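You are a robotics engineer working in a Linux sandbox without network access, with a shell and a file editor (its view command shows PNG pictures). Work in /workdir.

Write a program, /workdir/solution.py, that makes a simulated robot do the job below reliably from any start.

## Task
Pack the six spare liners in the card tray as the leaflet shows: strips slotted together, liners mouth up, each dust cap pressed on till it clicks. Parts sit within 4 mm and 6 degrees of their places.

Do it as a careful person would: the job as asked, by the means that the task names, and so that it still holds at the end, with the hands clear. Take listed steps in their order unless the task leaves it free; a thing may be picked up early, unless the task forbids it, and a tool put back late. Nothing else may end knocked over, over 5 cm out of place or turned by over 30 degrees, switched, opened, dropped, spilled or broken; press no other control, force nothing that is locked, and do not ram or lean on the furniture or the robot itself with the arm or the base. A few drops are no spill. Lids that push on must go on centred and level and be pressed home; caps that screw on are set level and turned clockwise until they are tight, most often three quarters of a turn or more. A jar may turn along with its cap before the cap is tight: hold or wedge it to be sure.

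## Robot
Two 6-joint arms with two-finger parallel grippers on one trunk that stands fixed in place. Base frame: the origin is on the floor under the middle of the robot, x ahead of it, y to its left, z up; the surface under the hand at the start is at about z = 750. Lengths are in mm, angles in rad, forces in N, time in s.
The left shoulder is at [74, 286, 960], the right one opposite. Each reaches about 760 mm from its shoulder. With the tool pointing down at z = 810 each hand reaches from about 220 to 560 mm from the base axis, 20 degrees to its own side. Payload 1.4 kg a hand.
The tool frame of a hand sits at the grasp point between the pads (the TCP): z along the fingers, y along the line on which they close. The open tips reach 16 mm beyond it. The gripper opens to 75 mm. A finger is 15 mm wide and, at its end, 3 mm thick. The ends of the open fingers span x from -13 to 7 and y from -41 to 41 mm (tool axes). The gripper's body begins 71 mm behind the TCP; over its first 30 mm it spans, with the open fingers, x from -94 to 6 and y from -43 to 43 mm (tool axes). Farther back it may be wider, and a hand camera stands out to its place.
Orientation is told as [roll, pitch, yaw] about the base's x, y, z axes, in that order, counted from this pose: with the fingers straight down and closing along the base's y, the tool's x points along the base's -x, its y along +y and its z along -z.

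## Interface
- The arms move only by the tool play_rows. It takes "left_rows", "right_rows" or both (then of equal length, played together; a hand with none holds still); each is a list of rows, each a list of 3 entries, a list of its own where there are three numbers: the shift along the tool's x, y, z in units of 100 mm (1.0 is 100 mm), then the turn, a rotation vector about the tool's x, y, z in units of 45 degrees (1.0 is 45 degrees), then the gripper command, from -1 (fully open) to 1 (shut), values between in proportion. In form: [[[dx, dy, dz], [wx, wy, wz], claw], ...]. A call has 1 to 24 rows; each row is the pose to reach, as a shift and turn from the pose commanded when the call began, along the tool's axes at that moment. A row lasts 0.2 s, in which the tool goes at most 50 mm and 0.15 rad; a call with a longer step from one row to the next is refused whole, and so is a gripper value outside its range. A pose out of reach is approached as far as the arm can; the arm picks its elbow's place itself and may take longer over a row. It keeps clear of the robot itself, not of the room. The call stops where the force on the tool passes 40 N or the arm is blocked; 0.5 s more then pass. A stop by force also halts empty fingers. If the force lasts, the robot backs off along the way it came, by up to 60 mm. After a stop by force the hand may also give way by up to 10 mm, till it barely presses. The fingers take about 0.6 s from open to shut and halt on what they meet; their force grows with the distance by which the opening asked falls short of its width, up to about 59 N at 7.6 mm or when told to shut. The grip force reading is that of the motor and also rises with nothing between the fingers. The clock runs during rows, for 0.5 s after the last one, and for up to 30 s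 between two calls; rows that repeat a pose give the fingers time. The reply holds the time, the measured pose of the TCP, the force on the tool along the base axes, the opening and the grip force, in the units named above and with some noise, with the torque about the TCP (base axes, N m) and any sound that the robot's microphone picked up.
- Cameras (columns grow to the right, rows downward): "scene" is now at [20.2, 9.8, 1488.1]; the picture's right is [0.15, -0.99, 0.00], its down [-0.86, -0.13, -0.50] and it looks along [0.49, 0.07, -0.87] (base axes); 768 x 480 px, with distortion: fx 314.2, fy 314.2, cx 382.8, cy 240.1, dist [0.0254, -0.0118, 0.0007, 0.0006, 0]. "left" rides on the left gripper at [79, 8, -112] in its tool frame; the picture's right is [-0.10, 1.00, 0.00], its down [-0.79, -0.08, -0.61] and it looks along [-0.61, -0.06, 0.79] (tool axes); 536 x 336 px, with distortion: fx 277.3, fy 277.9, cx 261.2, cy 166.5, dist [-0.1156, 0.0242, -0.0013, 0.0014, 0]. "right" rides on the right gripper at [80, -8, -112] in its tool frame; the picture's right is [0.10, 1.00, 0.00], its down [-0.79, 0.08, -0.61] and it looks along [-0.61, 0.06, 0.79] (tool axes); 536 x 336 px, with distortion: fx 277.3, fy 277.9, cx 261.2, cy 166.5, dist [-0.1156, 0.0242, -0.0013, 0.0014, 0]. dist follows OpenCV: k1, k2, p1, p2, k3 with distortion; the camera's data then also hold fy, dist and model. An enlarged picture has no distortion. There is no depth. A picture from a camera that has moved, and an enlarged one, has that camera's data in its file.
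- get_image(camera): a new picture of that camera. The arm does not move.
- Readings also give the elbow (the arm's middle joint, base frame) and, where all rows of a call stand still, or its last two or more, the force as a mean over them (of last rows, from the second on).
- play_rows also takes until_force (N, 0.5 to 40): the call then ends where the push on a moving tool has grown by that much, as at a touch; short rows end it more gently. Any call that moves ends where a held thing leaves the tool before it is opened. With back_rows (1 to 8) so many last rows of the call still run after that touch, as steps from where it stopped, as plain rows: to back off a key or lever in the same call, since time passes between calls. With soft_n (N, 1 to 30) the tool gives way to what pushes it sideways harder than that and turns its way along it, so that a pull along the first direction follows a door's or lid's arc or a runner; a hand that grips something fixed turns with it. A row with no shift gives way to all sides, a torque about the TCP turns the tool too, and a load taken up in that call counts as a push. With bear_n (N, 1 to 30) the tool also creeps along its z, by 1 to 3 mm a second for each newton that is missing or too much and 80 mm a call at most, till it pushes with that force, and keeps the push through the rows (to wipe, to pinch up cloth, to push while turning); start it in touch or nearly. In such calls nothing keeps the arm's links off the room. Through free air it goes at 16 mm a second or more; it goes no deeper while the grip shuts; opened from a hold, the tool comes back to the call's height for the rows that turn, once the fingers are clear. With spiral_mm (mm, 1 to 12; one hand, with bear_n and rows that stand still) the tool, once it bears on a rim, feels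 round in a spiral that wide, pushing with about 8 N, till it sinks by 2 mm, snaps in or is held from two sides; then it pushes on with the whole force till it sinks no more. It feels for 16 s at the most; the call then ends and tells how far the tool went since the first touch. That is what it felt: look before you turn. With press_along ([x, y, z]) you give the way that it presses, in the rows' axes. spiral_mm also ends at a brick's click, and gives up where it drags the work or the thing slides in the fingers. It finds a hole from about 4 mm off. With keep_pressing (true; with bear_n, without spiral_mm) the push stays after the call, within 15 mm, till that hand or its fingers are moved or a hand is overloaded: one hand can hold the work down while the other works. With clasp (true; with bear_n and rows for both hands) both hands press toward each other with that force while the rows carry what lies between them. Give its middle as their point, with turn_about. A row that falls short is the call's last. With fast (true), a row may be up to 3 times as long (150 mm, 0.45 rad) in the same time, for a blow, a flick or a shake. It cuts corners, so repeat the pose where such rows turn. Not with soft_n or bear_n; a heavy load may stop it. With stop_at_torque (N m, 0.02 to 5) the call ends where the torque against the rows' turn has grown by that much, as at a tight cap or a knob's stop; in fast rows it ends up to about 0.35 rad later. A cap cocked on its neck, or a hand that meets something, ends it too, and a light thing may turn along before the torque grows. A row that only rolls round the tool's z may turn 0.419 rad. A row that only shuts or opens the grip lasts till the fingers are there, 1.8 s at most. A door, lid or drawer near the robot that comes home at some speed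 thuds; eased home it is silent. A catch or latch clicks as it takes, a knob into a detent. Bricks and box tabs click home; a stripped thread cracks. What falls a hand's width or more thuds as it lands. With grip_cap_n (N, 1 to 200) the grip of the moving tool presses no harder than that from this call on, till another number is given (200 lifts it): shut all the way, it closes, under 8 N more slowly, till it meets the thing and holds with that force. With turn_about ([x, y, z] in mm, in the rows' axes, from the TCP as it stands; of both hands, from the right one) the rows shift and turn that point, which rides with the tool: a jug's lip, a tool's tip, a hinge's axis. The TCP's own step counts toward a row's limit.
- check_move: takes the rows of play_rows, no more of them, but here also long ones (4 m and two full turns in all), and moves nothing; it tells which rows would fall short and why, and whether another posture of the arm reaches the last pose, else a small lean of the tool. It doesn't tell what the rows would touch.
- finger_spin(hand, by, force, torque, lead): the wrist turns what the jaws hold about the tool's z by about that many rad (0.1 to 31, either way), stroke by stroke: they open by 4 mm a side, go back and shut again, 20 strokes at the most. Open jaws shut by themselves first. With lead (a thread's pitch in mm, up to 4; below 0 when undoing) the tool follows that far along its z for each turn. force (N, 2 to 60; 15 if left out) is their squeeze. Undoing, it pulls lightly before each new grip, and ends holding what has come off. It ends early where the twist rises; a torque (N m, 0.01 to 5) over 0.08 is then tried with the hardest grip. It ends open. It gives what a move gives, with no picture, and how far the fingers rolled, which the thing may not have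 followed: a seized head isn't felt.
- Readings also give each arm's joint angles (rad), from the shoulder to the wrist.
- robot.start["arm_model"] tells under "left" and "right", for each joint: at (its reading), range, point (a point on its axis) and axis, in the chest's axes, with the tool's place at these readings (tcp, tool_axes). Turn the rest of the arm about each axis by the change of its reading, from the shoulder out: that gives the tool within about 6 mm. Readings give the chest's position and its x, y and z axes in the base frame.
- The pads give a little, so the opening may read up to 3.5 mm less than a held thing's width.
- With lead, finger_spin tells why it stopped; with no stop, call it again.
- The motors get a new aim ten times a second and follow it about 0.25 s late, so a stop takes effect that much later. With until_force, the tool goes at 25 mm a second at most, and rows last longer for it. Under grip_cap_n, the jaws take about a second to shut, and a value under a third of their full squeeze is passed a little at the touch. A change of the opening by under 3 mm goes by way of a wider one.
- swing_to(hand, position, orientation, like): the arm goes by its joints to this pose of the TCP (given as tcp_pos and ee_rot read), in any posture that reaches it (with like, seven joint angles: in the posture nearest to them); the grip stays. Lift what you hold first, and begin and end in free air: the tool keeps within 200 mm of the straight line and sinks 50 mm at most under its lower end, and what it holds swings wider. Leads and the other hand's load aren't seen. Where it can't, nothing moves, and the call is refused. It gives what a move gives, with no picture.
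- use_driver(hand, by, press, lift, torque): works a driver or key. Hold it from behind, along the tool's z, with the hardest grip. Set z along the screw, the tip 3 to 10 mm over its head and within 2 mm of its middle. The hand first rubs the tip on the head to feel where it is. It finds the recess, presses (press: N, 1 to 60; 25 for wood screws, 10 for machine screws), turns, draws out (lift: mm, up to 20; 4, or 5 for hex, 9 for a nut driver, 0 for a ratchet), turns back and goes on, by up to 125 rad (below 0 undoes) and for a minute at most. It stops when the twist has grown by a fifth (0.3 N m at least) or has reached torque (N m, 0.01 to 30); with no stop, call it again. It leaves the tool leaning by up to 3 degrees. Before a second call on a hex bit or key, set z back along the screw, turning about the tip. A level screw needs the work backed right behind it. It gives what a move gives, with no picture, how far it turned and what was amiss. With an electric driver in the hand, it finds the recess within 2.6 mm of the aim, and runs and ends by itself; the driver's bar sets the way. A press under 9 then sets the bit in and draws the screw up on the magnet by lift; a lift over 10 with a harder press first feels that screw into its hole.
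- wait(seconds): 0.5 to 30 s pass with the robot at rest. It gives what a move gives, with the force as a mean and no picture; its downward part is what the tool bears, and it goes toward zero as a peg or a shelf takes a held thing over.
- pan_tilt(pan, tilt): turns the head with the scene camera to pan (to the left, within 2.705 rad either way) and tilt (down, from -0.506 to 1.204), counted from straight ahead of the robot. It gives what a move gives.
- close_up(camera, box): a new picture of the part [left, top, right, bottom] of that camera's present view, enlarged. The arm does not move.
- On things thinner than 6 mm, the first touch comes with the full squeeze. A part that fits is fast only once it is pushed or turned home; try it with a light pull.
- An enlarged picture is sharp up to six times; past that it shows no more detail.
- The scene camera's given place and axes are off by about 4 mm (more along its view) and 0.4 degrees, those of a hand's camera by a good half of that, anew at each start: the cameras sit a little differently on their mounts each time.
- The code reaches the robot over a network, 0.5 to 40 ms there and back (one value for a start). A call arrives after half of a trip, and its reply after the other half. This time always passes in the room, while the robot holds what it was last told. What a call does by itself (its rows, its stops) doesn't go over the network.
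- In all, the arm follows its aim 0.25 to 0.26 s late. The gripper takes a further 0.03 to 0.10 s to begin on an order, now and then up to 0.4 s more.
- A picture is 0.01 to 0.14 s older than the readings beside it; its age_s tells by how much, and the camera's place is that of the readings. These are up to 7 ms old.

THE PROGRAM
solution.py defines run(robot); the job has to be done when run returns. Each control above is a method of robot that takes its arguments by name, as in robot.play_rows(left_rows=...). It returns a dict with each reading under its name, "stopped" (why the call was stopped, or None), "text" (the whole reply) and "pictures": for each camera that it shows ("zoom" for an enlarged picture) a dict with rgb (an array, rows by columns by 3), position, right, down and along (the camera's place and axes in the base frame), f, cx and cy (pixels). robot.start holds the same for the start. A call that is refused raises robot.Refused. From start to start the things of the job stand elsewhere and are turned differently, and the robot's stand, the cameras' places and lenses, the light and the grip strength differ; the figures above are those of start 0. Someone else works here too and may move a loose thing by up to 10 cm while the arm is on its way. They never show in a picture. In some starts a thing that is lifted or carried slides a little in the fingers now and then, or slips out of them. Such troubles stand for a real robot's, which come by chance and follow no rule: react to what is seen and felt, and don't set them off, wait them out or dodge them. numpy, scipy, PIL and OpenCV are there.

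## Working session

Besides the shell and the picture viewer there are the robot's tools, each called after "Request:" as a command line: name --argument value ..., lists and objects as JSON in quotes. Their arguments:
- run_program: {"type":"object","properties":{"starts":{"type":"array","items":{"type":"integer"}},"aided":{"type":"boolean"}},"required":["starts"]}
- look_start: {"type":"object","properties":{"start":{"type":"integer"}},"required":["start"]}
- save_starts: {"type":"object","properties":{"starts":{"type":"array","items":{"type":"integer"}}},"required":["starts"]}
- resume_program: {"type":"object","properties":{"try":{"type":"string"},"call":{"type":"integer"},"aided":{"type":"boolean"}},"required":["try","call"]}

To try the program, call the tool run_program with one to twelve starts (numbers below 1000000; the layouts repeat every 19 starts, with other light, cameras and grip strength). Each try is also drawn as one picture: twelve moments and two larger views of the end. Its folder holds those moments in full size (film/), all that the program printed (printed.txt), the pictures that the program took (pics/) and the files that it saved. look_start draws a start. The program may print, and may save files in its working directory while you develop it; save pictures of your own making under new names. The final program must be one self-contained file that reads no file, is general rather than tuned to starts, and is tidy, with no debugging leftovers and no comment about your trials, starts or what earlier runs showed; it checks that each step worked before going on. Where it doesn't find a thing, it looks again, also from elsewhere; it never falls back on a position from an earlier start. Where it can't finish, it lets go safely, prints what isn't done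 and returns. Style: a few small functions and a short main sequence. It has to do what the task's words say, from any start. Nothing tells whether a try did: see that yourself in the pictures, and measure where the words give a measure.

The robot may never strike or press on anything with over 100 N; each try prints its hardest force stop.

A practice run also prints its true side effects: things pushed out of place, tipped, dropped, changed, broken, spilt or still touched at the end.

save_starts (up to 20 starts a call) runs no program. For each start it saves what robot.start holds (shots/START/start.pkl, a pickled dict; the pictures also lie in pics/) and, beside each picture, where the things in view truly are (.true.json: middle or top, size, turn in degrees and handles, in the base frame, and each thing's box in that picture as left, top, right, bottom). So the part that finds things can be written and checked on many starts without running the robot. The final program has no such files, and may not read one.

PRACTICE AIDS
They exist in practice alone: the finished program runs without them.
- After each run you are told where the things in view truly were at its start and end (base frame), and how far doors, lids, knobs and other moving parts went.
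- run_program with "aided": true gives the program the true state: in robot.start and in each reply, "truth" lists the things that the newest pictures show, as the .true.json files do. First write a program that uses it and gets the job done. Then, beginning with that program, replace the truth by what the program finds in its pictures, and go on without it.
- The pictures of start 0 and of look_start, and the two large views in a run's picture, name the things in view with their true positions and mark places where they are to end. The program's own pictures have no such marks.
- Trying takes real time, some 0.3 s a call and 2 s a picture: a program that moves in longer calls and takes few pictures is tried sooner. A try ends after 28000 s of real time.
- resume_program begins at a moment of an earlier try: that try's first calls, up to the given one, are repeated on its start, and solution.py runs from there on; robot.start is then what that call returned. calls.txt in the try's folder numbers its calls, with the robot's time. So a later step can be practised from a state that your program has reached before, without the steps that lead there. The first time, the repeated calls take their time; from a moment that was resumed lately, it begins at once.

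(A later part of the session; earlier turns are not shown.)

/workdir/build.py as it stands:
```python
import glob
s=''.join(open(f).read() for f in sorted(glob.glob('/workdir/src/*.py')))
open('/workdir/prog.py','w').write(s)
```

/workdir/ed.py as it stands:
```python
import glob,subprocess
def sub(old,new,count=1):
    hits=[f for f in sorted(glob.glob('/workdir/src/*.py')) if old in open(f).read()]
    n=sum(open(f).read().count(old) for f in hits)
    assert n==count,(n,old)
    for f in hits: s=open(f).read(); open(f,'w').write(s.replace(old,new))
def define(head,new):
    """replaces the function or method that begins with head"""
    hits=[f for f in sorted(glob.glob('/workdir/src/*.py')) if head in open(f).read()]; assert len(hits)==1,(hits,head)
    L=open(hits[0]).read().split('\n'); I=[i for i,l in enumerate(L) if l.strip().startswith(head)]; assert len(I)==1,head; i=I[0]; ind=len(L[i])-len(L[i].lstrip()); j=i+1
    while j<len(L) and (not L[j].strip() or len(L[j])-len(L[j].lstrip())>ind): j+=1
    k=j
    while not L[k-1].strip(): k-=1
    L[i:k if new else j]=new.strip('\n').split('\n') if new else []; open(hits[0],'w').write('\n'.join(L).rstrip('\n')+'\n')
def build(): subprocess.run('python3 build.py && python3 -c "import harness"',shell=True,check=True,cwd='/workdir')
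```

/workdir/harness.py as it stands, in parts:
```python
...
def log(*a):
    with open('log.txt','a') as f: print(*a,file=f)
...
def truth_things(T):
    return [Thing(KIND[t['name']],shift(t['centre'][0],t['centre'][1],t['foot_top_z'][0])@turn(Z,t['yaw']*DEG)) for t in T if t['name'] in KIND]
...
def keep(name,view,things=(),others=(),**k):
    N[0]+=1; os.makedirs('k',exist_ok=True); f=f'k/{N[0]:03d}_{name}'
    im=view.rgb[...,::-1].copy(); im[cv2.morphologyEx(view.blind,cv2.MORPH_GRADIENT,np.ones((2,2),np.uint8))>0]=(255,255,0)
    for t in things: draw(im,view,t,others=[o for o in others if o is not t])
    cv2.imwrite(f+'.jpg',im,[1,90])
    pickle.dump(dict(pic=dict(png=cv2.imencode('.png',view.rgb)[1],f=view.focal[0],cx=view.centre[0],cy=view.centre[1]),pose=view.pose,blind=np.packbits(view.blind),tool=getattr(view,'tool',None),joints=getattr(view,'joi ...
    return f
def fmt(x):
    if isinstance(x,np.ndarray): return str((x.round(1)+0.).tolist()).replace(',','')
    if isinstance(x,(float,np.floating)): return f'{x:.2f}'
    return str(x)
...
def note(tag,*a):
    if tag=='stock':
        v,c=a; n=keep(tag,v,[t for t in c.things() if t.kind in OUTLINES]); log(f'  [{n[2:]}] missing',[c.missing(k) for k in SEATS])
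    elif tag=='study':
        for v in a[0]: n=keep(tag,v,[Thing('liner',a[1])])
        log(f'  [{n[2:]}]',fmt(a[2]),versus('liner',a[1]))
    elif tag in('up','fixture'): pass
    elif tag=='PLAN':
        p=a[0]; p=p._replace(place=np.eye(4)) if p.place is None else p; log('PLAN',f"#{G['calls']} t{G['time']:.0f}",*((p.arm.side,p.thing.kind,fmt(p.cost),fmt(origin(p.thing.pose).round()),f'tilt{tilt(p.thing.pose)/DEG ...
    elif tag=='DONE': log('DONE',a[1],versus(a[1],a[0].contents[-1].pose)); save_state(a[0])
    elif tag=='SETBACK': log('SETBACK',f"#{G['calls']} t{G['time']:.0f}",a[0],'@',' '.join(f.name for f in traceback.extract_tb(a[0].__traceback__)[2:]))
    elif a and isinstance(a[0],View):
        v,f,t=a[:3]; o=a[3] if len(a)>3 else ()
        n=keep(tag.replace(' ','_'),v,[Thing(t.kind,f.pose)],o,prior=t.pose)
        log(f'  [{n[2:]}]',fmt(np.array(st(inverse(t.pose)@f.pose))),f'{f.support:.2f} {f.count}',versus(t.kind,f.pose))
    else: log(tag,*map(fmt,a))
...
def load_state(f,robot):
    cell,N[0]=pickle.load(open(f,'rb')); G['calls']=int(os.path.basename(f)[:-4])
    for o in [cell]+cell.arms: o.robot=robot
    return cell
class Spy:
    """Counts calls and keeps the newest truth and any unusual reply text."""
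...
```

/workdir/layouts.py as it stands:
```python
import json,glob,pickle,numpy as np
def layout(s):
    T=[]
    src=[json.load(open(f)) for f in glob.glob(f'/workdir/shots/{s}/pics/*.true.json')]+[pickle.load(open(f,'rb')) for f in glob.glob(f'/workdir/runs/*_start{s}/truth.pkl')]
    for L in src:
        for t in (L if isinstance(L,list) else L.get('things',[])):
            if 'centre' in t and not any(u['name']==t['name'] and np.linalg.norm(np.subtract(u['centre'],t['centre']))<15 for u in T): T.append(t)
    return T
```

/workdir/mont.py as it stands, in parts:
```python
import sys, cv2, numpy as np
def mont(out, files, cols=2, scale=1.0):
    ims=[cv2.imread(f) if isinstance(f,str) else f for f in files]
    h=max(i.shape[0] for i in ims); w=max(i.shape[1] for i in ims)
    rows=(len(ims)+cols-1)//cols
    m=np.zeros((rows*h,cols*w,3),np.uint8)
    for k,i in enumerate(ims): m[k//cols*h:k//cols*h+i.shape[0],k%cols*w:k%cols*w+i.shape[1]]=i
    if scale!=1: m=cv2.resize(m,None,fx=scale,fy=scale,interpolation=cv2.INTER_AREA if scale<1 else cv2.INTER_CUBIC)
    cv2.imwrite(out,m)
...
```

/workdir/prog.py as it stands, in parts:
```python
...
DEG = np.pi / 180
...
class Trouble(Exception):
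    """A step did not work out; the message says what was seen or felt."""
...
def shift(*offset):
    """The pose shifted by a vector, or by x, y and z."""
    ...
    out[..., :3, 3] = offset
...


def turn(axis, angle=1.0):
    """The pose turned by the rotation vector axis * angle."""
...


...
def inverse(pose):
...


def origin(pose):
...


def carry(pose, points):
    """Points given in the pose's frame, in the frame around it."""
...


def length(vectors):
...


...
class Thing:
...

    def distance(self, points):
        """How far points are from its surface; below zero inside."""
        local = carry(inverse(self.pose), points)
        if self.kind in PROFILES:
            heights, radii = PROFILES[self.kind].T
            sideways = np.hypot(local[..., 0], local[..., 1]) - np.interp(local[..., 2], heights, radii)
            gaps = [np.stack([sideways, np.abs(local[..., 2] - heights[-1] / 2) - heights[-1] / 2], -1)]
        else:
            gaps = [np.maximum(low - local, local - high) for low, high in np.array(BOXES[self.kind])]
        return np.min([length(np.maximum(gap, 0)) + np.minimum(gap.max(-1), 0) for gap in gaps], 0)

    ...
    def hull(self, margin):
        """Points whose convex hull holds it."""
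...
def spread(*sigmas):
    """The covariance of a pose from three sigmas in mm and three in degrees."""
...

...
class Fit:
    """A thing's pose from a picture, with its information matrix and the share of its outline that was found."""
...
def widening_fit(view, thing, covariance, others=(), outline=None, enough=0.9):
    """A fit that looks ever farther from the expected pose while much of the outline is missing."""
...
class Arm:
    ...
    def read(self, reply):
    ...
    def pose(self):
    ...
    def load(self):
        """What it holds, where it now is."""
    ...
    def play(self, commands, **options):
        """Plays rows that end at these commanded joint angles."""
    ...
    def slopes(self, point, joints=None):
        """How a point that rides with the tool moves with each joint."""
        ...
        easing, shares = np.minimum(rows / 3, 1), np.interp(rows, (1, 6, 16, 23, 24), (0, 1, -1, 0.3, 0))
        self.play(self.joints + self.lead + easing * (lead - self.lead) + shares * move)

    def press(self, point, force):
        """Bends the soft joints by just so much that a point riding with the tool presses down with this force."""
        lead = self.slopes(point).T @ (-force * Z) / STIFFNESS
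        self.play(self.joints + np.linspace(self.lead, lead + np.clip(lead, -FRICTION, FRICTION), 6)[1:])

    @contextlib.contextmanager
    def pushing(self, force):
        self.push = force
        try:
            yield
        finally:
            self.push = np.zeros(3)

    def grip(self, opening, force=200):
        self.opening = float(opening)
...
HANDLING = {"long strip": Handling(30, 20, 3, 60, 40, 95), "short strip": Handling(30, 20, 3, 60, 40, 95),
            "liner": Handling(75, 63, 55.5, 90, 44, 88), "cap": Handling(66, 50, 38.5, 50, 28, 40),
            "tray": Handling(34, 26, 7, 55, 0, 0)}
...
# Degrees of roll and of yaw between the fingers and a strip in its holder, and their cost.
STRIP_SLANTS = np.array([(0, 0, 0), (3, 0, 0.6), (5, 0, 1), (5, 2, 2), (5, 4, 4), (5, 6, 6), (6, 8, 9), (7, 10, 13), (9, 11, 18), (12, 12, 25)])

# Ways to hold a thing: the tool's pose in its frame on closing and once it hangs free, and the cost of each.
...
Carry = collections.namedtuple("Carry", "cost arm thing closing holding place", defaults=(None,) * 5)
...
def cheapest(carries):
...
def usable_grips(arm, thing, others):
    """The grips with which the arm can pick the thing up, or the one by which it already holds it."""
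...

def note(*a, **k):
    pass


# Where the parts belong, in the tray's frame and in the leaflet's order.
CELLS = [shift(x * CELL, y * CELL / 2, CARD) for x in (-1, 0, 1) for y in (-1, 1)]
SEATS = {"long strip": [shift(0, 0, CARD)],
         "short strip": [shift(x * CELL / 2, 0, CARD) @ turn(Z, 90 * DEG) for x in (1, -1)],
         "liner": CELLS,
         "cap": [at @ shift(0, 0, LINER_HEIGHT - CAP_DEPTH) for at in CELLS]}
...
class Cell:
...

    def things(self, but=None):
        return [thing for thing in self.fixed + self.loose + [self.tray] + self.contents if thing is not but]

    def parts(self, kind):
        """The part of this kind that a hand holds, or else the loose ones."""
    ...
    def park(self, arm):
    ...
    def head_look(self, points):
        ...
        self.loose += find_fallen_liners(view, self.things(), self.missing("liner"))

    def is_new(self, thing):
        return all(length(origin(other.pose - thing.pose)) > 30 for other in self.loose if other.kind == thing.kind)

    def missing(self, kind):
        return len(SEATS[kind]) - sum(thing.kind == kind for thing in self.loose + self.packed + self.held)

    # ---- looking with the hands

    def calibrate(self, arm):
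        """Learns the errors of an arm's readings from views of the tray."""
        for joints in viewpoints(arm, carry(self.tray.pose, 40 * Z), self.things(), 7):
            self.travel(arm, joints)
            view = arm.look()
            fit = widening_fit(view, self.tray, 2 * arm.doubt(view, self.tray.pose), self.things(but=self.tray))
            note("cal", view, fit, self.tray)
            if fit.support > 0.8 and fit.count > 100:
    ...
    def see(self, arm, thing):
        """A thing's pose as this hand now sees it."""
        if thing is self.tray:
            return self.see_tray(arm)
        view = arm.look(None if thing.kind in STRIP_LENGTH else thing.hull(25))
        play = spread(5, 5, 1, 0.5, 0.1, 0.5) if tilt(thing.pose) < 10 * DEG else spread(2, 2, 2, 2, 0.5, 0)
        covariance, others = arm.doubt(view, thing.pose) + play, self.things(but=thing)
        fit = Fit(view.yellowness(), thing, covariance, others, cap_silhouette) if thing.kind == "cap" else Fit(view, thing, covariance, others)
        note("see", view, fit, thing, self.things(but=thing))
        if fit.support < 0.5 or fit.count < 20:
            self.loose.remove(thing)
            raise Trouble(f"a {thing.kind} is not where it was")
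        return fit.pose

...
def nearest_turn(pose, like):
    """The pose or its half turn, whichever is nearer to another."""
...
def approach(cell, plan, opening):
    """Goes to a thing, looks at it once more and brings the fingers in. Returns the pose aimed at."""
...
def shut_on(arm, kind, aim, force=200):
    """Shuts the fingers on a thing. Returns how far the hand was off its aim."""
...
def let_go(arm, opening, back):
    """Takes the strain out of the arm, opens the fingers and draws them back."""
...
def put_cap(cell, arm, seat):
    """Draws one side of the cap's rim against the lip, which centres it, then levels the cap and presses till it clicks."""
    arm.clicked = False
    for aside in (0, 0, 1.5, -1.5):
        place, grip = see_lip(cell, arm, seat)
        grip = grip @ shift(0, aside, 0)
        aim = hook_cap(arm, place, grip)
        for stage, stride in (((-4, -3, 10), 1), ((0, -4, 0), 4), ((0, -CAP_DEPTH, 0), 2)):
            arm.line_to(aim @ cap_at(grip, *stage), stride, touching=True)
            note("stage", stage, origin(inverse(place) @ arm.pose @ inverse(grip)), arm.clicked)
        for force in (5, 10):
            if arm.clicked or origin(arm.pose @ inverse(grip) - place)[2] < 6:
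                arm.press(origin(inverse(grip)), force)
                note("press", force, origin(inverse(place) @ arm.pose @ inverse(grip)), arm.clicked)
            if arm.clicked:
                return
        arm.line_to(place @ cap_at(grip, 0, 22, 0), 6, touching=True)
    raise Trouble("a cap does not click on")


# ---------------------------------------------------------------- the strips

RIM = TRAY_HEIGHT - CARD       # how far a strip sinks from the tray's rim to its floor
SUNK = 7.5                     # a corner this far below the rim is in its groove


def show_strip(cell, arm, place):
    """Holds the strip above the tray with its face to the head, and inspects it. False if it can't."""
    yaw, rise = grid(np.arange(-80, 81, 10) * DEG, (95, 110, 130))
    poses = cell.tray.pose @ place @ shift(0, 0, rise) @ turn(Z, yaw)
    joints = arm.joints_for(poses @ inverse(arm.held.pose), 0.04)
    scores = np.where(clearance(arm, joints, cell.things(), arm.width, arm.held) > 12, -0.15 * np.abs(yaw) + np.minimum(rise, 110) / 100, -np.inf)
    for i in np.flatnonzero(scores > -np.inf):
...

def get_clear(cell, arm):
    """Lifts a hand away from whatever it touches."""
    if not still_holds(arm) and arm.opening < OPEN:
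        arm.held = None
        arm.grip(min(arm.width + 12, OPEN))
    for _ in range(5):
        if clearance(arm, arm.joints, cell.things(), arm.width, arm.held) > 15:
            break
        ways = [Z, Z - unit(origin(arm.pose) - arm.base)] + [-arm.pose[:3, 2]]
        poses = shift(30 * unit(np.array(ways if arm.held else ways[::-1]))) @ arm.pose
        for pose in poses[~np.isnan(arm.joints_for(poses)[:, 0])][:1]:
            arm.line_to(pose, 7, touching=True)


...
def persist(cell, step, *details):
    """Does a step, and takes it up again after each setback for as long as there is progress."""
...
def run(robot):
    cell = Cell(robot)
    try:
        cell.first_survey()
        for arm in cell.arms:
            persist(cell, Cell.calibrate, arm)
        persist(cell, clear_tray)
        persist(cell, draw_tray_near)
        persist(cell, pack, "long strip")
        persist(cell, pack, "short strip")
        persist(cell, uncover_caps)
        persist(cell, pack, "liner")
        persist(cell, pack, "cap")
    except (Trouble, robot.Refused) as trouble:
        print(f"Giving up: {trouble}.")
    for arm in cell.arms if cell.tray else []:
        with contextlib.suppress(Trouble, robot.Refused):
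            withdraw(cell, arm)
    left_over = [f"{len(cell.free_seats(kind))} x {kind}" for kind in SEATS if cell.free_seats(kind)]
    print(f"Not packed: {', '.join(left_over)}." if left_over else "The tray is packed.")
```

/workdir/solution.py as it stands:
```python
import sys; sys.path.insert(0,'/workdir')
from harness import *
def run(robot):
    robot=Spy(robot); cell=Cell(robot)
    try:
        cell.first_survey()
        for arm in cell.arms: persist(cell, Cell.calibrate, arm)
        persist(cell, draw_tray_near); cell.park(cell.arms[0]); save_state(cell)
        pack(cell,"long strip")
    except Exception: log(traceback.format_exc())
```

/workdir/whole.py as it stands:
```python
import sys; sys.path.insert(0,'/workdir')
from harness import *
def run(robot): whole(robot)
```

Request:
run_program --starts '[4,8]' --aided true

```text
start 4: the program ran to its end; ended at 295 s after 137 calls; force stops 0; side effects: none; picture: runs/040_start4/film.png
truly, at the start (base frame, mm): brown card tray middle [511.0, 54.0, 777.0], turned 7.0 degrees; long card strip middle [660.0, -120.0, 789.0], turned -90.0 degrees; short card strip middle [570.0, -120.0, 789.0], turned -90.0 degrees; short card strip middle [615.0, -120.0, 789.0], turned -90.0 degrees; spare glass liner middle [399.0, 220.0, 812.0], turned -1.0 degrees; spare glass liner middle [394.0, 302.0, 812.0], turned -82.0 degrees; spare glass liner middle [534.0, 358.0, 818.0], turned -90.0 degrees; spare glass liner middle [717.0, 403.0, 812.0], turned -147.0 degrees; spare glass liner middle [654.0, 239.0, 812.0], turned -110.0 degrees; spare glass liner middle [431.0, 389.0, 812.0], turned -74.0 degrees; yellow dust cap middle [703.0, 87.0, 758.0], turned 85.0 degrees; yellow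 dust cap middle [451.0, -90.0, 758.0], turned -95.0 degrees; yellow dust cap middle [469.0, -309.0, 758.0], turned 165.0 degrees; yellow dust cap middle [522.0, 186.0, 758.0], turned 142.0 degrees; yellow dust cap middle [425.0, -155.0, 758.0], turned -155.0 degrees; yellow dust cap middle [546.0, -247.0, 758.0], turned 80.0 degrees
truly, at the end (base frame, mm): brown card tray middle [478.0, 54.0, 777.0], turned -4.0 degrees; long card strip middle [478.0, 54.0, 787.0], turned 176.0 degrees; short card strip middle [570.0, -120.0, 789.0], turned -90.0 degrees; short card strip middle [615.0, -120.0, 789.0], turned -90.0 degrees; spare glass liner middle [399.0, 220.0, 812.0], turned -1.0 degrees; spare glass liner middle [394.0, 302.0, 812.0], turned -82.0 degrees; spare glass liner middle [534.0, 358.0, 818.0], turned -90.0 degrees; spare glass liner middle [717.0, 403.0, 812.0], turned -147.0 degrees; spare glass liner middle [654.0, 239.0, 812.0], turned -110.0 degrees; spare glass liner middle [431.0, 389.0, 812.0], turned -74.0 degrees; yellow dust cap middle [703.0, 87.0, 758.0], turned 85.0 degrees; yellow dust cap middle [451.0, -90.0, 758.0], turned -95.0 degrees; yellow dust cap middle [522.0, 186.0, 758.0], turned 142.0 degrees; yellow dust cap middle [425.0, -155.0, 758.0], turned -155.0 degrees; yellow dust cap middle [546.0, -247.0, 758.0], turned 80.0 degrees

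start 8: the program ran to its end; ended at 232 s after 102 calls; force stops 0; side effects: none; picture: runs/040_start8/film.png
truly, at the start (base frame, mm): brown card tray middle [410.0, 13.0, 777.0], turned 90.0 degrees; long card strip middle [610.0, -220.0, 789.0], turned -90.0 degrees; short card strip middle [520.0, -220.0, 789.0], turned -90.0 degrees; short card strip middle [565.0, -220.0, 789.0], turned -90.0 degrees; spare glass liner middle [353.0, 362.0, 812.0], turned -102.0 degrees; spare glass liner middle [565.0, 89.0, 812.0], turned 97.0 degrees; spare glass liner middle [423.0, 167.0, 812.0], turned 7.0 degrees; spare glass liner middle [382.0, 273.0, 812.0], turned 32.0 degrees; spare glass liner middle [401.0, 508.0, 812.0], turned -144.0 degrees; spare glass liner middle [720.0, 402.0, 812.0], turned 153.0 degrees; yellow dust cap middle [433.0, -138.0, 758.0], turned 37.0 degrees; yellow dust cap middle [529.0, -103.0, 758.0], turned 48.0 degrees; yellow dust cap middle [435.0, -403.0, 758.0], turned -114.0 degrees; yellow dust cap middle [548.0, -13.0, 758.0], turned 38.0 degrees; yellow dust cap middle [712.0, -196.0, 758.0], turned 92.0 degrees; yellow dust cap middle [325.0, -200.0, 758.0], turned -7.0 degrees
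truly, at the end (base frame, mm): brown card tray middle [395.0, 3.0, 777.0], turned 89.0 degrees; long card strip middle [395.0, 3.0, 787.0], turned -91.0 degrees; short card strip middle [520.0, -220.0, 789.0], turned -90.0 degrees; spare glass liner middle [353.0, 362.0, 812.0], turned -102.0 degrees; spare glass liner middle [565.0, 89.0, 812.0], turned 97.0 degrees; spare glass liner middle [423.0, 167.0, 812.0], turned 7.0 degrees; spare glass liner middle [382.0, 273.0, 812.0], turned 32.0 degrees; spare glass liner middle [401.0, 508.0, 812.0], turned -144.0 degrees; spare glass liner middle [720.0, 402.0, 812.0], turned 153.0 degrees; yellow dust cap middle [433.0, -138.0, 758.0], turned 37.0 degrees; yellow dust cap middle [529.0, -103.0, 758.0], turned 48.0 degrees; yellow dust cap middle [435.0, -403.0, 758.0], turned -114.0 degrees; yellow dust cap middle [548.0, -13.0, 758.0], turned 38.0 degrees; yellow dust cap middle [712.0, -196.0, 758.0], turned 92.0 degrees; yellow dust cap middle [325.0, -200.0, 758.0], turned -7.0 degrees; leaflet middle [770.0, 87.0, 883.0], turned -79.0 degrees
```

```bash
cd /workdir && for s in 4 8; do awk '/STATE/,0' runs/040_start$s/log.txt | grep -v '_tray' | ./lg 130 | head -22; done
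```

```text
STATE 80 191.5
PLAN #80 t192 right long strip 32.21 [668 -116 756] -> [480 58 753] pitch [53.8 50]
  [018_see] [1.6 -0.3 -0.9 0 -0.3 -0.2] 0.93 182 err[7.4 2.1 -0.5] tilt 0/0
gripped 4.40 [4.8 5.6 -6.9]
lifted 1.90 [1.2 1.1 -8.2] [1.5 -0.3 -1.6]
lifted 1.90 [1.1 1.2 -1.6] [-4.1 1 -1.3]
  [020_far_strip] [-7.8 1 18.6 0.2 6.8 -0.5] 0.99 202 err[6.1 3.1 -0.2] tilt 7/7
REGRIP [490 -150 750] 0.50 [43.3 35]
down [1.7 1.2 6.1] [-0.7 -0.6 3.6]
gripped 1.90 [2.1 1.4 1.8]
  [022_far_strip] [0.8 0.6 1 0.4 0 0] 0.76 158 err[6.9 2.4 -0.3] tilt 1/1
ends 0 [1.8 2.2] [-0.3 -0.2] [-8.2 4.2]
ends 1 [-0.8 -0.7] [-0.2 0.9] [-11 -3.8]
ends 1 [0.1 0.2] [0.2 0.6] [-16.4 -9.8]
down 22 28.98 0.00 [-1.8 -2.1 0.1]
down 5 11.89 0.00 [1.5 3 1.4]
down -6 2.13 0.00 [-1.1 -0.7 2.3]
DONE long strip err[8.3 0.6 -11] tilt 0/1
STATE 137 294.7
STATE 62 154.8
PLAN #62 t155 right long strip 3.94 [613 -228 756] tilt1 -> [412 7 753] pitch [35.1 34.7]
  [016_see] [1.2 -2.2 -0.2 -0.1 0 0.1] 0.95 137 err[0.9 -9.3 0] tilt 1/0
gripped 2.10 [1 0.7 1.4]
lifted 1.80 [2 0.5 0.7] [-5.5 0.6 -0.2]
  [018_far_strip] [-2.7 -0.2 1.4 0.1 0.2 -0.1] 0.91 183 err[0.8 -5.3 0.4] tilt 2/1
ends 0 [2 2.4] [0.4 -0.3] [-10.8 1.3]
ends 1 [-1.3 -1] [-0.4 -2.1] [-10.9 -0.3]
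ends 1 [5 5] [-1.9 -3] [-18.8 -14.1]
down 22 23.98 0.00 [-0.3 -0.4 1.3]
down 5 5.21 0.00 [-0.4 -0.9 0.7]
down -6 0.84 0.00 [2.1 -0.8 7.3]
DONE long strip err[-0.3 -4.2 -4] tilt 0/1
STATE 102 232.2
```

```bash
cd /workdir && cat > t.py <<'E'
from ed import *
sub('''(5, 6, 6), (6, 8, 9), (7, 10, 13), (9, 11, 18), (12, 12, 25)])''','''(5, 6, 6),
                         (6, 8, 9), (7, 10, 13), (9, 11, 18), (12, 12, 25), (15, 13, 33), (19, 14, 42)])''')
build()
E
python3 t.py; cp whole.py solution.py
cat > final.py <<'E'
import re,ast
s=open('/workdir/prog.py').read()
s=s.replace('def note(*a, **k):\n    pass\n\n\n','')
s=re.sub(r'(?m)^ *note\(.*\n','',s)
assert 'note(' not in s; ast.parse(s)
open('/workdir/solution.py','w').write(s)
E
```

```text
(no output)
```

Request:
run_program --starts '[5,6,9,15,17,18]' --aided true

```text
start 5: the program ran to its end; ended at 1394 s after 675 calls; force stops 0; side effects: none; picture: runs/041_start5/film.png
truly, at the start (base frame, mm): brown card tray middle [457.0, 80.0, 777.0], turned 79.0 degrees; long card strip middle [560.0, -220.0, 789.0], turned -90.0 degrees; short card strip middle [470.0, -220.0, 789.0], turned -90.0 degrees; short card strip middle [515.0, -220.0, 789.0], turned -90.0 degrees; spare glass liner middle [328.0, 435.0, 812.0], turned 3.0 degrees; spare glass liner middle [301.0, 162.0, 812.0], turned 111.0 degrees; spare glass liner middle [279.0, 77.0, 812.0], turned 179.0 degrees; spare glass liner middle [296.0, 247.0, 812.0], turned -171.0 degrees; spare glass liner middle [625.0, 369.0, 812.0], turned 66.0 degrees; spare glass liner middle [630.0, 248.0, 805.0], turned 163.0 degrees; yellow dust cap middle [407.0, -108.0, 758.0], turned -90.0 degrees; yellow dust cap middle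 [392.0, -353.0, 758.0], turned 17.0 degrees; yellow dust cap middle [274.0, -243.0, 758.0], turned -55.0 degrees; yellow dust cap middle [540.0, -389.0, 758.0], turned -78.0 degrees; yellow dust cap middle [338.0, -107.0, 758.0], turned 160.0 degrees; yellow dust cap middle [351.0, -231.0, 758.0], turned -46.0 degrees
truly, at the end (base frame, mm): brown card tray middle [455.0, 73.0, 777.0], turned 79.0 degrees; long card strip middle [455.0, 74.0, 787.0], turned -101.0 degrees; short card strip middle [462.0, 105.0, 787.0], turned 169.0 degrees; short card strip middle [449.0, 41.0, 787.0], turned 169.0 degrees; spare glass liner middle [485.0, 66.0, 816.0], turned -22.0 degrees; spare glass liner middle [498.0, 133.0, 816.0], turned 145.0 degrees; spare glass liner middle [421.0, 80.0, 816.0], turned -115.0 degrees; spare glass liner middle [411.0, 17.0, 816.0], turned -133.0 degrees; spare glass liner middle [471.0, 1.0, 816.0], turned -34.0 degrees; spare glass liner middle [434.0, 145.0, 816.0], turned 130.0 degrees; yellow dust cap middle [434.0, 145.0, 877.0], turned 2.0 degrees; yellow dust cap middle [421.0, 80.0, 877.0], turned 35.0 degrees; yellow dust cap middle [411.0, 17.0, 877.0], turned 112.0 degrees; yellow dust cap middle [485.0, 66.0, 877.0], turned -61.0 degrees; yellow dust cap middle [498.0, 133.0, 877.0], turned -47.0 degrees; yellow dust cap middle [471.0, 1.0, 877.0], turned -102.0 degrees
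Setback: a cap does not click on.
The tray is packed.

start 6: the program ran to its end; ended at 1051 s after 506 calls; force stops 0; side effects: none; picture: runs/041_start6/film.png
truly, at the start (base frame, mm): brown card tray middle [412.0, 41.0, 777.0], turned -155.0 degrees; long card strip middle [560.0, -270.0, 789.0], turned -90.0 degrees; short card strip middle [470.0, -270.0, 789.0], turned -90.0 degrees; short card strip middle [515.0, -270.0, 789.0], turned -90.0 degrees; spare glass liner middle [306.0, 250.0, 812.0], turned -59.0 degrees; spare glass liner middle [434.0, 290.0, 818.0], turned -90.0 degrees; spare glass liner middle [338.0, 390.0, 812.0], turned 23.0 degrees; spare glass liner middle [526.0, 495.0, 812.0], turned 136.0 degrees; spare glass liner middle [693.0, 351.0, 812.0], turned -3.0 degrees; spare glass liner middle [599.0, 14.0, 812.0], turned -99.0 degrees; yellow dust cap middle [350.0, -266.0, 758.0], turned -135.0 degrees; yellow dust cap middle [324.0, -110.0, 758.0], turned 35.0 degrees; yellow dust cap middle [307.0, -361.0, 758.0], turned 98.0 degrees; yellow dust cap middle [342.0, -194.0, 758.0], turned 175.0 degrees; yellow dust cap middle [519.0, -149.0, 758.0], turned 1.0 degrees; yellow dust cap middle [702.0, -223.0, 758.0], turned 126.0 degrees
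truly, at the end (base frame, mm): brown card tray middle [395.0, 44.0, 777.0], turned -155.0 degrees; long card strip middle [395.0, 44.0, 787.0], turned -155.0 degrees; short card strip middle [424.0, 58.0, 787.0], turned -65.0 degrees; short card strip middle [365.0, 31.0, 787.0], turned 115.0 degrees; spare glass liner middle [324.0, 50.0, 816.0], turned 117.0 degrees; spare glass liner middle [350.0, -10.0, 816.0], turned -35.0 degrees; spare glass liner middle [381.0, 72.0, 816.0], turned 47.0 degrees; spare glass liner middle [439.0, 100.0, 816.0], turned 101.0 degrees; spare glass liner middle [465.0, 40.0, 816.0], turned -26.0 degrees; spare glass liner middle [409.0, 14.0, 816.0], turned -93.0 degrees; yellow dust cap middle [465.0, 40.0, 877.0], turned -155.0 degrees; yellow dust cap middle [409.0, 14.0, 877.0], turned 0.0 degrees; yellow dust cap middle [439.0, 100.0, 877.0], turned -117.0 degrees; yellow dust cap middle [381.0, 72.0, 877.0], turned 141.0 degrees; yellow dust cap middle [324.0, 50.0, 877.0], turned 57.0 degrees; yellow dust cap middle [350.0, -10.0, 877.0], turned -105.0 degrees
Setback: no clear route for the left arm.
The tray is packed.

start 9: the program ran to its end; ended at 1129 s after 549 calls; force stops 0; side effects: none; picture: runs/041_start9/film.png
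truly, at the start (base frame, mm): brown card tray middle [371.0, 138.0, 777.0], turned 90.0 degrees; long card strip middle [510.0, -170.0, 789.0], turned -90.0 degrees; short card strip middle [420.0, -170.0, 789.0], turned -90.0 degrees; short card strip middle [465.0, -170.0, 789.0], turned -90.0 degrees; spare glass liner middle [264.0, 376.0, 812.0], turned 169.0 degrees; spare glass liner middle [246.0, 163.0, 812.0], turned 75.0 degrees; spare glass liner middle [641.0, 453.0, 812.0], turned -153.0 degrees; spare glass liner middle [466.0, 390.0, 818.0], turned -90.0 degrees; spare glass liner middle [466.0, 308.0, 818.0], turned -90.0 degrees; yellow dust cap middle [325.0, -156.0, 758.0], turned 19.0 degrees; yellow dust cap middle [467.0, -15.0, 758.0], turned -54.0 degrees; yellow dust cap middle [348.0, -38.0, 758.0], turned -167.0 degrees; yellow dust cap middle [534.0, 102.0, 758.0], turned -16.0 degrees; yellow dust cap middle [323.0, -278.0, 758.0], turned -67.0 degrees; yellow dust cap middle [557.0, 25.0, 758.0], turned -163.0 degrees; leaflet middle [730.0, 110.0, 883.0], turned -97.0 degrees
truly, at the end (base frame, mm): brown card tray middle [371.0, 130.0, 777.0], turned 90.0 degrees; long card strip middle [371.0, 130.0, 787.0], turned -90.0 degrees; short card strip middle [371.0, 162.0, 787.0], turned 180.0 degrees; short card strip middle [371.0, 98.0, 787.0], turned 180.0 degrees; spare glass liner middle [401.0, 196.0, 816.0], turned -162.0 degrees; spare glass liner middle [336.0, 130.0, 816.0], turned 33.0 degrees; spare glass liner middle [338.0, 198.0, 816.0], turned 134.0 degrees; spare glass liner middle [404.0, 63.0, 816.0], turned 161.0 degrees; spare glass liner middle [401.0, 131.0, 816.0], turned 150.0 degrees; spare glass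 liner middle [336.0, 69.0, 816.0], turned -3.0 degrees; yellow dust cap middle [404.0, 63.0, 877.0], turned 109.0 degrees; yellow dust cap middle [338.0, 198.0, 877.0], turned -10.0 degrees; yellow dust cap middle [401.0, 196.0, 877.0], turned 104.0 degrees; yellow dust cap middle [401.0, 131.0, 877.0], turned 103.0 degrees; yellow dust cap middle [336.0, 130.0, 877.0], turned -82.0 degrees; yellow dust cap middle [336.0, 69.0, 877.0], turned 123.0 degrees
The tray is packed.

start 15: the program ran to its end; ended at 1263 s after 598 calls; force stops 0; side effects: none; picture: runs/041_start15/film.png
truly, at the start (base frame, mm): brown card tray middle [445.0, 110.0, 777.0], turned -90.0 degrees; long card strip middle [560.0, -170.0, 789.0], turned -90.0 degrees; short card strip middle [470.0, -170.0, 789.0], turned -90.0 degrees; short card strip middle [515.0, -170.0, 789.0], turned -90.0 degrees; spare glass liner middle [441.0, 617.0, 812.0], turned 8.0 degrees; spare glass liner middle [608.0, 251.0, 812.0], turned 74.0 degrees; spare glass liner middle [301.0, 268.0, 779.0], turned 90.0 degrees; spare glass liner middle [677.0, 507.0, 812.0], turned 17.0 degrees; spare glass liner middle [320.0, 406.0, 812.0], turned -85.0 degrees; spare glass liner middle [698.0, 392.0, 812.0], turned -107.0 degrees; yellow dust cap middle [421.0, -64.0, 758.0], turned -119.0 degrees; yellow dust cap middle [319.0, -181.0, 758.0], turned 160.0 degrees; yellow dust cap middle [315.0, -30.0, 758.0], turned 71.0 degrees; yellow dust cap middle [357.0, -294.0, 758.0], turned -3.0 degrees; yellow dust cap middle [573.0, 19.0, 758.0], turned 57.0 degrees; yellow dust cap middle [271.0, 158.0, 758.0], turned 105.0 degrees
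truly, at the end (base frame, mm): brown card tray middle [434.0, 109.0, 777.0], turned -89.0 degrees; long card strip middle [434.0, 109.0, 787.0], turned -89.0 degrees; short card strip middle [434.0, 141.0, 787.0], turned -179.0 degrees; short card strip middle [435.0, 76.0, 787.0], turned -179.0 degrees; spare glass liner middle [465.0, 176.0, 816.0], turned -88.0 degrees; spare glass liner middle [464.0, 110.0, 816.0], turned 3.0 degrees; spare glass liner middle [398.0, 175.0, 816.0], turned -123.0 degrees; spare glass liner middle [404.0, 43.0, 816.0], turned -57.0 degrees; spare glass liner middle [400.0, 110.0, 816.0], turned -69.0 degrees; spare glass liner middle [469.0, 47.0, 816.0], turned -157.0 degrees; yellow dust cap middle [469.0, 47.0, 877.0], turned -74.0 degrees; yellow dust cap middle [400.0, 110.0, 877.0], turned -80.0 degrees; yellow dust cap middle [398.0, 175.0, 877.0], turned -168.0 degrees; yellow dust cap middle [404.0, 43.0, 877.0], turned 118.0 degrees; yellow dust cap middle [464.0, 110.0, 877.0], turned -48.0 degrees; yellow dust cap middle [465.0, 176.0, 877.0], turned 16.0 degrees
The tray is packed.

start 17: the program ran to its end; ended at 1414 s after 697 calls; force stops 0; side effects: none; picture: runs/041_start17/film.png
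truly, at the start (base frame, mm): brown card tray middle [493.0, 74.0, 777.0], turned -15.0 degrees; long card strip middle [560.0, -220.0, 789.0], turned -90.0 degrees; short card strip middle [470.0, -220.0, 789.0], turned -90.0 degrees; short card strip middle [515.0, -220.0, 789.0], turned -90.0 degrees; spare glass liner middle [312.0, 150.0, 812.0], turned 129.0 degrees; spare glass liner middle [322.0, 328.0, 812.0], turned 49.0 degrees; spare glass liner middle [609.0, 487.0, 812.0], turned 29.0 degrees; spare glass liner middle [641.0, 387.0, 812.0], turned -5.0 degrees; spare glass liner middle [504.0, 564.0, 779.0], turned 178.0 degrees; spare glass liner middle [516.0, 258.0, 818.0], turned -90.0 degrees; yellow dust cap middle [348.0, -276.0, 758.0], turned 91.0 degrees; yellow dust cap middle [394.0, -58.0, 758.0], turned 177.0 degrees; yellow dust cap middle [282.0, 68.0, 758.0], turned -8.0 degrees; yellow dust cap middle [378.0, -376.0, 758.0], turned 152.0 degrees; yellow dust cap middle [635.0, -112.0, 758.0], turned 57.0 degrees; yellow dust cap middle [473.0, -77.0, 758.0], turned -35.0 degrees
truly, at the end (base frame, mm): brown card tray middle [487.0, 70.0, 777.0], turned -16.0 degrees; long card strip middle [487.0, 69.0, 787.0], turned 164.0 degrees; short card strip middle [518.0, 61.0, 787.0], turned -106.0 degrees; short card strip middle [456.0, 79.0, 787.0], turned -106.0 degrees; spare glass liner middle [419.0, 55.0, 816.0], turned 172.0 degrees; spare glass liner middle [495.0, 103.0, 816.0], turned -86.0 degrees; spare glass liner middle [560.0, 85.0, 816.0], turned -60.0 degrees; spare glass liner middle [537.0, 20.0, 816.0], turned -80.0 degrees; spare glass liner middle [433.0, 118.0, 816.0], turned -22.0 degrees; spare glass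 liner middle [477.0, 40.0, 816.0], turned 170.0 degrees; yellow dust cap middle [477.0, 40.0, 877.0], turned 164.0 degrees; yellow dust cap middle [495.0, 103.0, 877.0], turned 146.0 degrees; yellow dust cap middle [560.0, 85.0, 877.0], turned 50.0 degrees; yellow dust cap middle [419.0, 55.0, 877.0], turned 121.0 degrees; yellow dust cap middle [433.0, 118.0, 877.0], turned 86.0 degrees; yellow dust cap middle [537.0, 20.0, 877.0], turned -39.0 degrees
Setback: a cap is not where it was.
The tray is packed.

start 18: the program ran to its end; ended at 1209 s after 587 calls; force stops 0; side effects: none; picture: runs/041_start18/film.png
truly, at the start (base frame, mm): brown card tray middle [516.0, 82.0, 777.0], turned -135.0 degrees; long card strip middle [610.0, -220.0, 789.0], turned -90.0 degrees; short card strip middle [520.0, -220.0, 789.0], turned -90.0 degrees; short card strip middle [565.0, -220.0, 789.0], turned -90.0 degrees; spare glass liner middle [529.0, 546.0, 812.0], turned -72.0 degrees; spare glass liner middle [678.0, 458.0, 812.0], turned 35.0 degrees; spare glass liner middle [484.0, 258.0, 818.0], turned -90.0 degrees; spare glass liner middle [357.0, 416.0, 779.0], turned 84.0 degrees; spare glass liner middle [338.0, 182.0, 812.0], turned -170.0 degrees; spare glass liner middle [344.0, 344.0, 812.0], turned -8.0 degrees; yellow dust cap middle [305.0, -165.0, 758.0], turned 161.0 degrees; yellow dust cap middle [406.0, -142.0, 758.0], turned -45.0 degrees; yellow dust cap middle [523.0, -80.0, 758.0], turned -87.0 degrees; yellow dust cap middle [327.0, -31.0, 758.0], turned -99.0 degrees; yellow dust cap middle [364.0, -245.0, 758.0], turned 95.0 degrees; yellow dust cap middle [353.0, 65.0, 758.0], turned -173.0 degrees
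truly, at the end (base frame, mm): brown card tray middle [513.0, 77.0, 777.0], turned -140.0 degrees; long card strip middle [512.0, 77.0, 787.0], turned -140.0 degrees; short card strip middle [537.0, 98.0, 787.0], turned -50.0 degrees; short card strip middle [488.0, 56.0, 787.0], turned -50.0 degrees; spare glass liner middle [533.0, 51.0, 816.0], turned -153.0 degrees; spare glass liner middle [579.0, 95.0, 816.0], turned 16.0 degrees; spare glass liner middle [482.0, 8.0, 816.0], turned -20.0 degrees; spare glass liner middle [440.0, 58.0, 816.0], turned -138.0 degrees; spare glass liner middle [490.0, 104.0, 816.0], turned -70.0 degrees; spare glass liner middle [539.0, 142.0, 816.0], turned -57.0 degrees; yellow dust cap middle [490.0, 104.0, 877.0], turned -129.0 degrees; yellow dust cap middle [533.0, 51.0, 877.0], turned -20.0 degrees; yellow dust cap middle [440.0, 58.0, 877.0], turned -151.0 degrees; yellow dust cap middle [579.0, 95.0, 877.0], turned -29.0 degrees; yellow dust cap middle [482.0, 8.0, 877.0], turned 45.0 degrees; yellow dust cap middle [539.0, 142.0, 877.0], turned 167.0 degrees
The tray is packed.
```

```bash
cd /workdir; ls runs/041_start9 runs/041_start9/film | head -40 | tr '\n' ' '; cat > t.py <<'E'
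from dev import *
import glob
for r in sorted(glob.glob('runs/041*'))+['runs/036_start11']:
    F=sorted(glob.glob(r+'/k/*.pkl')); 
    for lab,f in (('first',[f for f in F if 'lip' in f][0]),('last',F[-1])):
        T=pickle.load(open(f,'rb'))['truth']
        tr=[t for t in T if 'tray' in t['name']]
        if not tr: continue
        P=shift(tr[0]['centre'])@turn(Z,tr[0]['yaw']*DEG)
        L=carry(inverse(P),np.array([t['centre'] for t in T if 'glass' in t['name']]))[:,:2]; C=origin(np.array(CELLS))[:,:2]
        o=[]
        for c in C:
            l=L[length(L-c).argmin()]; d=(l-c)*np.where(c<0,-1,1)
            o.append('(%4.1f %4.1f)%s'%(*d,'*' if length(d)>3.8 else ' ') if length(d)<20 else ' '*12)
        print(r[5:].ljust(12),lab.ljust(5),*o)
print(T[0])
E
python3 t.py
```

```text
runs/041_start9: calls.txt film film.png k log.txt pics plays.pkl printed.txt s solution.py  runs/041_start9/film: 00_0s.png 01_50s.png 02_93s.png 03_122s.png 04_187s.png 05_273s.png 06_384s.png 07_537s.png 08_741s.png 09_868s.png 10_1015s.png 11_1129s.png 041_start15  first ( 1.6  2.3)  ( 2.4 -0.3)  (-1.5 -2.5)  (-3.5 -1.4)  (-0.5 -1.4)  (-2.4  2.4) 
041_start15  last  ( 1.6  2.3)  ( 1.4 -0.3)  (-1.6  1.5)  (-0.5 -2.5)  (-0.5 -1.4)  (-2.4  1.4) 
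041_start17  first (-2.7 -3.2)* ( 0.7  0.7)  (-2.2 -3.8)* (-1.7  2.4)  (-2.6 -3.6)* ( 0.8  3.0) 
041_start17  last  (-3.2 -1.3)  ( 0.1 -1.2)  (-2.3 -0.6)  (-1.4  1.4)  (-3.2  1.8)  ( 1.0  2.0) 
041_start18  first (-4.1  1.2)* ( 0.4  1.5)  ( 0.8  0.8)  ( 2.2 -0.4)  ( 1.7 -0.0)  ( 0.3  0.2) 
041_start18  last  (-3.3  0.6)  (-2.9 -3.9)* ( 0.3  3.0)  ( 1.4  0.3)  ( 1.7 -0.0)  ( 3.1  0.4) 
041_start5   first (-1.3  1.3)  (-1.6  0.0)  ( 1.2 -0.1)  ( 2.5  1.6)  ( 2.1 -1.7)  ( 2.1 -0.1) 
041_start5   last  ( 2.6 -3.1)* (-1.6  0.0)  (-1.1 -1.7)  ( 0.4  2.2)  ( 2.1 -1.7)  ( 1.7  1.9) 
041_start6   first (-1.5 -0.3)  (-0.1  1.1)  (-0.5 -3.0)  (-0.9  1.0)  (-2.8  2.0)  (-0.1  0.1) 
041_start6   last  (-1.5 -0.3)  (-3.2  0.7)  (-0.1 -1.6)  (-0.0  0.6)  (-3.2  2.9)* (-0.5 -0.8) 
041_start9   first ( 2.0  1.5)  (-3.0  2.5)* ( 0.0 -1.5)  ( 0.0  2.5)  ( 0.0 -2.5)  ( 3.0  0.5) 
041_start9   last  ( 2.0  0.5)  (-4.0  2.5)* ( 1.0 -2.5)  ( 0.0  2.5)  ( 1.0 -2.5)  ( 3.0  0.5) 
036_start11  first ( 2.1 -2.7)  ( 1.6  1.9)  (-2.7  0.8)  (-0.4  1.6)  (-0.6  0.1)  (-3.2  1.9) 
036_start11  last  ( 2.0 -1.8)  ( 1.6  1.9)  (-2.5  2.8)  (-1.4  2.5)  (-3.6 -0.7)  (-3.3  2.9)*
{'name': 'brown card tray', 'centre': [463.0, 121.0, 777.0], 'size': [208.0, 143.0, 54.0], 'yaw': -4.0, 'tilt': 0, 'foot_top_z': [750.0, 804.0]}
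```

```bash
cd /workdir && cp -r src bak/src_041 && cat > t.py <<'E'
from ed import *
sub('''    @contextlib.contextmanager
''','''    def creep(self, goal):
        """Edges the tool sideways to a point nearby, bending the wrist further for as long as it is short of it."""
        for _ in range(7):
            miss, move = (goal - origin(self.pose))[:2], np.zeros(6)
            note("creep", miss, self.force)
            if length(miss) < 0.9:
                return
            move[3:5] = np.linalg.lstsq(self.slopes(0 * Z)[:2, 3:5], 0.7 * miss, rcond=0.2)[0]
            self.play(self.joints + self.lead + np.outer([0.5, 1], move))

    @contextlib.contextmanager
''')
define("def things(self", '''
    def things(self, but=None):
        return [thing for thing in self.fixed + self.loose + [self.tray] + self.contents if not (but and thing.is_like(but, 10))]
''')
sub('''    def distance(self, points):
''','''    def is_like(self, other, within):
        return self.kind == other.kind and length(origin(self.pose - other.pose)) < within

    def distance(self, points):
''')
define("def is_new(", '''
    def is_new(self, thing):
        return not any(thing.is_like(other, 30) for other in self.loose)
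''')
sub('''            self.loose.remove(thing)
            raise Trouble(f"a {thing.kind} is not where it was")''','''            self.loose = [other for other in self.loose if other is not thing]
            raise Trouble(f"a {thing.kind} is not where it was")''')
sub('''    # ---- looking with the hands
''','''    def cap_offsets(self):
        """How far each capped liner stands off the middle of its cell, along the tray's axes."""
        for arm in self.arms:
            self.park(arm)
        view = self.head_look(np.vstack([thing.hull(12) for thing in [self.tray] + self.contents]))
        tray = widening_fit(view, self.tray, spread(3, 3, 1.5, 0.2, 0.2, 1.5), self.things(but=self.tray))
        caps = [Fit(view, Thing("cap", tray.pose @ seat), spread(2.5, 2.5, 0, 0, 0, 0)) for seat in SEATS["cap"]]
        note("final", view, tray, caps, self)
        if min(fit.support for fit in [tray] + caps) < 0.55:
            raise Trouble("the head does not see the tray with its six caps")
        return origin(inverse(tray.pose) @ [fit.pose for fit in caps] - SEATS["cap"]) * [1, 1, 0]

    # ---- looking with the hands
''')
sub('''    raise Trouble("a cap does not click on")
''','''    raise Trouble("a cap does not click on")


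def lever_liner(cell, seat, offset):
    """Leans a liner by its cap over the edges of the corner that it stands in, which levers its foot to the middle."""
    cap, way = Thing("cap", cell.tray.pose @ shift(offset) @ seat), HANDLING["cap"]
    plan = cheapest(Carry(cost, arm, cap, grip) for arm in cell.arms for grip, _, cost in zip(*usable_grips(arm, cap, cell.things(but=cap))))
    note("PLAN", plan)
    if not plan.arm:
        raise Trouble("no arm reaches a liner that stands off its place")
    aim = approach(cell, plan, way.release + 4)
    held_at = origin(aim @ shut_on(plan.arm, "cap", aim, 5))
    plan.arm.creep(held_at + cell.tray.pose[:3, :3] @ (6.2 * np.sign(offset) - offset))
    let_go(plan.arm, way.release + 8, way.back)
''')
sub('''def get_clear(''','''def centre_liners(cell):
    """Only in a corner of its cell is a liner too far off its place, so those near one are moved."""
    for _ in range(5):
        offsets = cell.cap_offsets()
        at_worst = length(np.minimum(np.abs(offsets[:, :2]) + 0.7, LINER_PLAY))
        if at_worst.max() < TOLERANCE:
            return
        for i in np.flatnonzero(at_worst >= TOLERANCE):
            lever_liner(cell, SEATS["cap"][i], offsets[i])
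    raise Trouble("a liner stays off the middle of its cell")


def get_clear(''')
sub('''PUT = {''','''TOLERANCE, LINER_PLAY = 4.0, 3.5       # how far a part may be off its place, and how far a cell lets a liner go
PUT = {''')
sub('''        persist(cell, pack, "cap")
''','''        persist(cell, pack, "cap")
        persist(cell, centre_liners)
''')
s=open('harness.py').read()
s=s.replace("    elif tag in('up','fixture')","""    elif tag=='final':
        v,t,C,c=a; n=keep(tag,v,[Thing('tray',t.pose)]+[Thing('cap',f.pose) for f in C],cell_things=c.things(but=c.tray)); S=np.where(origin(np.array(CELLS))<0,-1,1)
        show=lambda O:' '.join('(%4.1f %4.1f)'%tuple(o[:2]) for o in O*S)
        log(f'FINAL [{n[2:5]}] seen',show(origin(inverse(t.pose)@[f.pose for f in C]-SEATS['cap'])),fmt(t.support),fmt(min(f.support for f in C)))
        T=truth_things(G['truth'])
        if T:
            P=nearest_turn([x for x in T if x.kind=='tray'][0].pose,t.pose); L=carry(inverse(P),np.array([origin(x.pose) for x in T if x.kind=='cap']))
            log('FINAL       true',show(np.array([L[length(L-origin(q)).argmin()]-origin(q) for q in SEATS['cap']])))
    elif tag in('up','fixture')""")
open('harness.py','w').write(s)
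build()
E
python3 t.py; for s in 9 18 6 5; do grep STATE runs/041_start$s/log.txt | tail -1; done
cat > solution.py <<'E'
import sys; sys.path.insert(0,'/workdir')
from harness import *
import glob
def find_state(robot):
    best=[]
    for f in glob.glob('/workdir/runs/0[4-9]*/log.txt'):
        for l in open(f):
            if l.startswith('STATE'): best.append((abs(float(l.split()[2])-robot.start['time']),f[:-7]+f's/{l.split()[1]}.pkl'))
    log(min(best)); return min(best)[1]
def run(robot):
    robot=Spy(robot); cell=load_state(find_state(robot),robot)
    try: centre_liners(cell)
    except Exception: log(traceback.format_exc())
E
```

```text
STATE 545 1117.7
STATE 583 1198.7
STATE 502 1039.8
STATE 671 1384.0
```

Request:
resume_program --try "041_start9" --call 545 --aided true

```text
start 9: the program ran to its end; ended at 1126 s after 3 calls; force stops 0; side effects: none; picture: runs/042_start9/film.png
truly, at the start (base frame, mm): brown card tray middle [371.0, 138.0, 777.0], turned 90.0 degrees; long card strip middle [510.0, -170.0, 789.0], turned -90.0 degrees; short card strip middle [420.0, -170.0, 789.0], turned -90.0 degrees; short card strip middle [465.0, -170.0, 789.0], turned -90.0 degrees; spare glass liner middle [264.0, 376.0, 812.0], turned 169.0 degrees; spare glass liner middle [246.0, 163.0, 812.0], turned 75.0 degrees; spare glass liner middle [641.0, 453.0, 812.0], turned -153.0 degrees; spare glass liner middle [466.0, 390.0, 818.0], turned -90.0 degrees; spare glass liner middle [466.0, 308.0, 818.0], turned -90.0 degrees; yellow dust cap middle [325.0, -156.0, 758.0], turned 19.0 degrees; yellow dust cap middle [467.0, -15.0, 758.0], turned -54.0 degrees; yellow dust cap middle [348.0, -38.0, 758.0], turned -167.0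 degrees; yellow dust cap middle [534.0, 102.0, 758.0], turned -16.0 degrees; yellow dust cap middle [323.0, -278.0, 758.0], turned -67.0 degrees; yellow dust cap middle [557.0, 25.0, 758.0], turned -163.0 degrees; leaflet middle [730.0, 110.0, 883.0], turned -97.0 degrees
truly, at the end (base frame, mm): brown card tray middle [371.0, 130.0, 777.0], turned 90.0 degrees; long card strip middle [371.0, 130.0, 787.0], turned -90.0 degrees; short card strip middle [371.0, 162.0, 787.0], turned 180.0 degrees; short card strip middle [371.0, 98.0, 787.0], turned 180.0 degrees; spare glass liner middle [401.0, 196.0, 816.0], turned -162.0 degrees; spare glass liner middle [336.0, 130.0, 816.0], turned 33.0 degrees; spare glass liner middle [338.0, 198.0, 816.0], turned 134.0 degrees; spare glass liner middle [404.0, 63.0, 816.0], turned 161.0 degrees; spare glass liner middle [401.0, 131.0, 816.0], turned 150.0 degrees; spare glass liner middle [336.0, 69.0, 816.0], turned -3.0 degrees; yellow dust cap middle [404.0, 63.0, 877.0], turned 109.0 degrees; yellow dust cap middle [338.0, 198.0, 877.0], turned -10.0 degrees; yellow dust cap middle [401.0, 196.0, 877.0], turned 104.0 degrees; yellow dust cap middle [401.0, 131.0, 877.0], turned 103.0 degrees; yellow dust cap middle [336.0, 130.0, 877.0], turned -82.0 degrees; yellow dust cap middle [336.0, 69.0, 877.0], turned 123.0 degrees
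```

```bash
cd /workdir && cat runs/042_start9/log.txt | ./lg 130 | head -60; python3 mont.py v/m1.png 2 1 $(ls runs/042_start9/k/*.jpg | head -2)
```

```text
(0, '/workdir/runs/041_start9/s/545.pkl')
FINAL [092] seen ( 2  1.7) (-4  1) ( 1 -2.2) ( 0.7  1.3) ( 1 -2.2) ( 3.2 -0) 0.89 0.89
FINAL       true ( 2  0.5) (-4  2.5) ( 1 -2.5) ( 0  2.5) ( 1 -2.5) ( 3  0.5)
```

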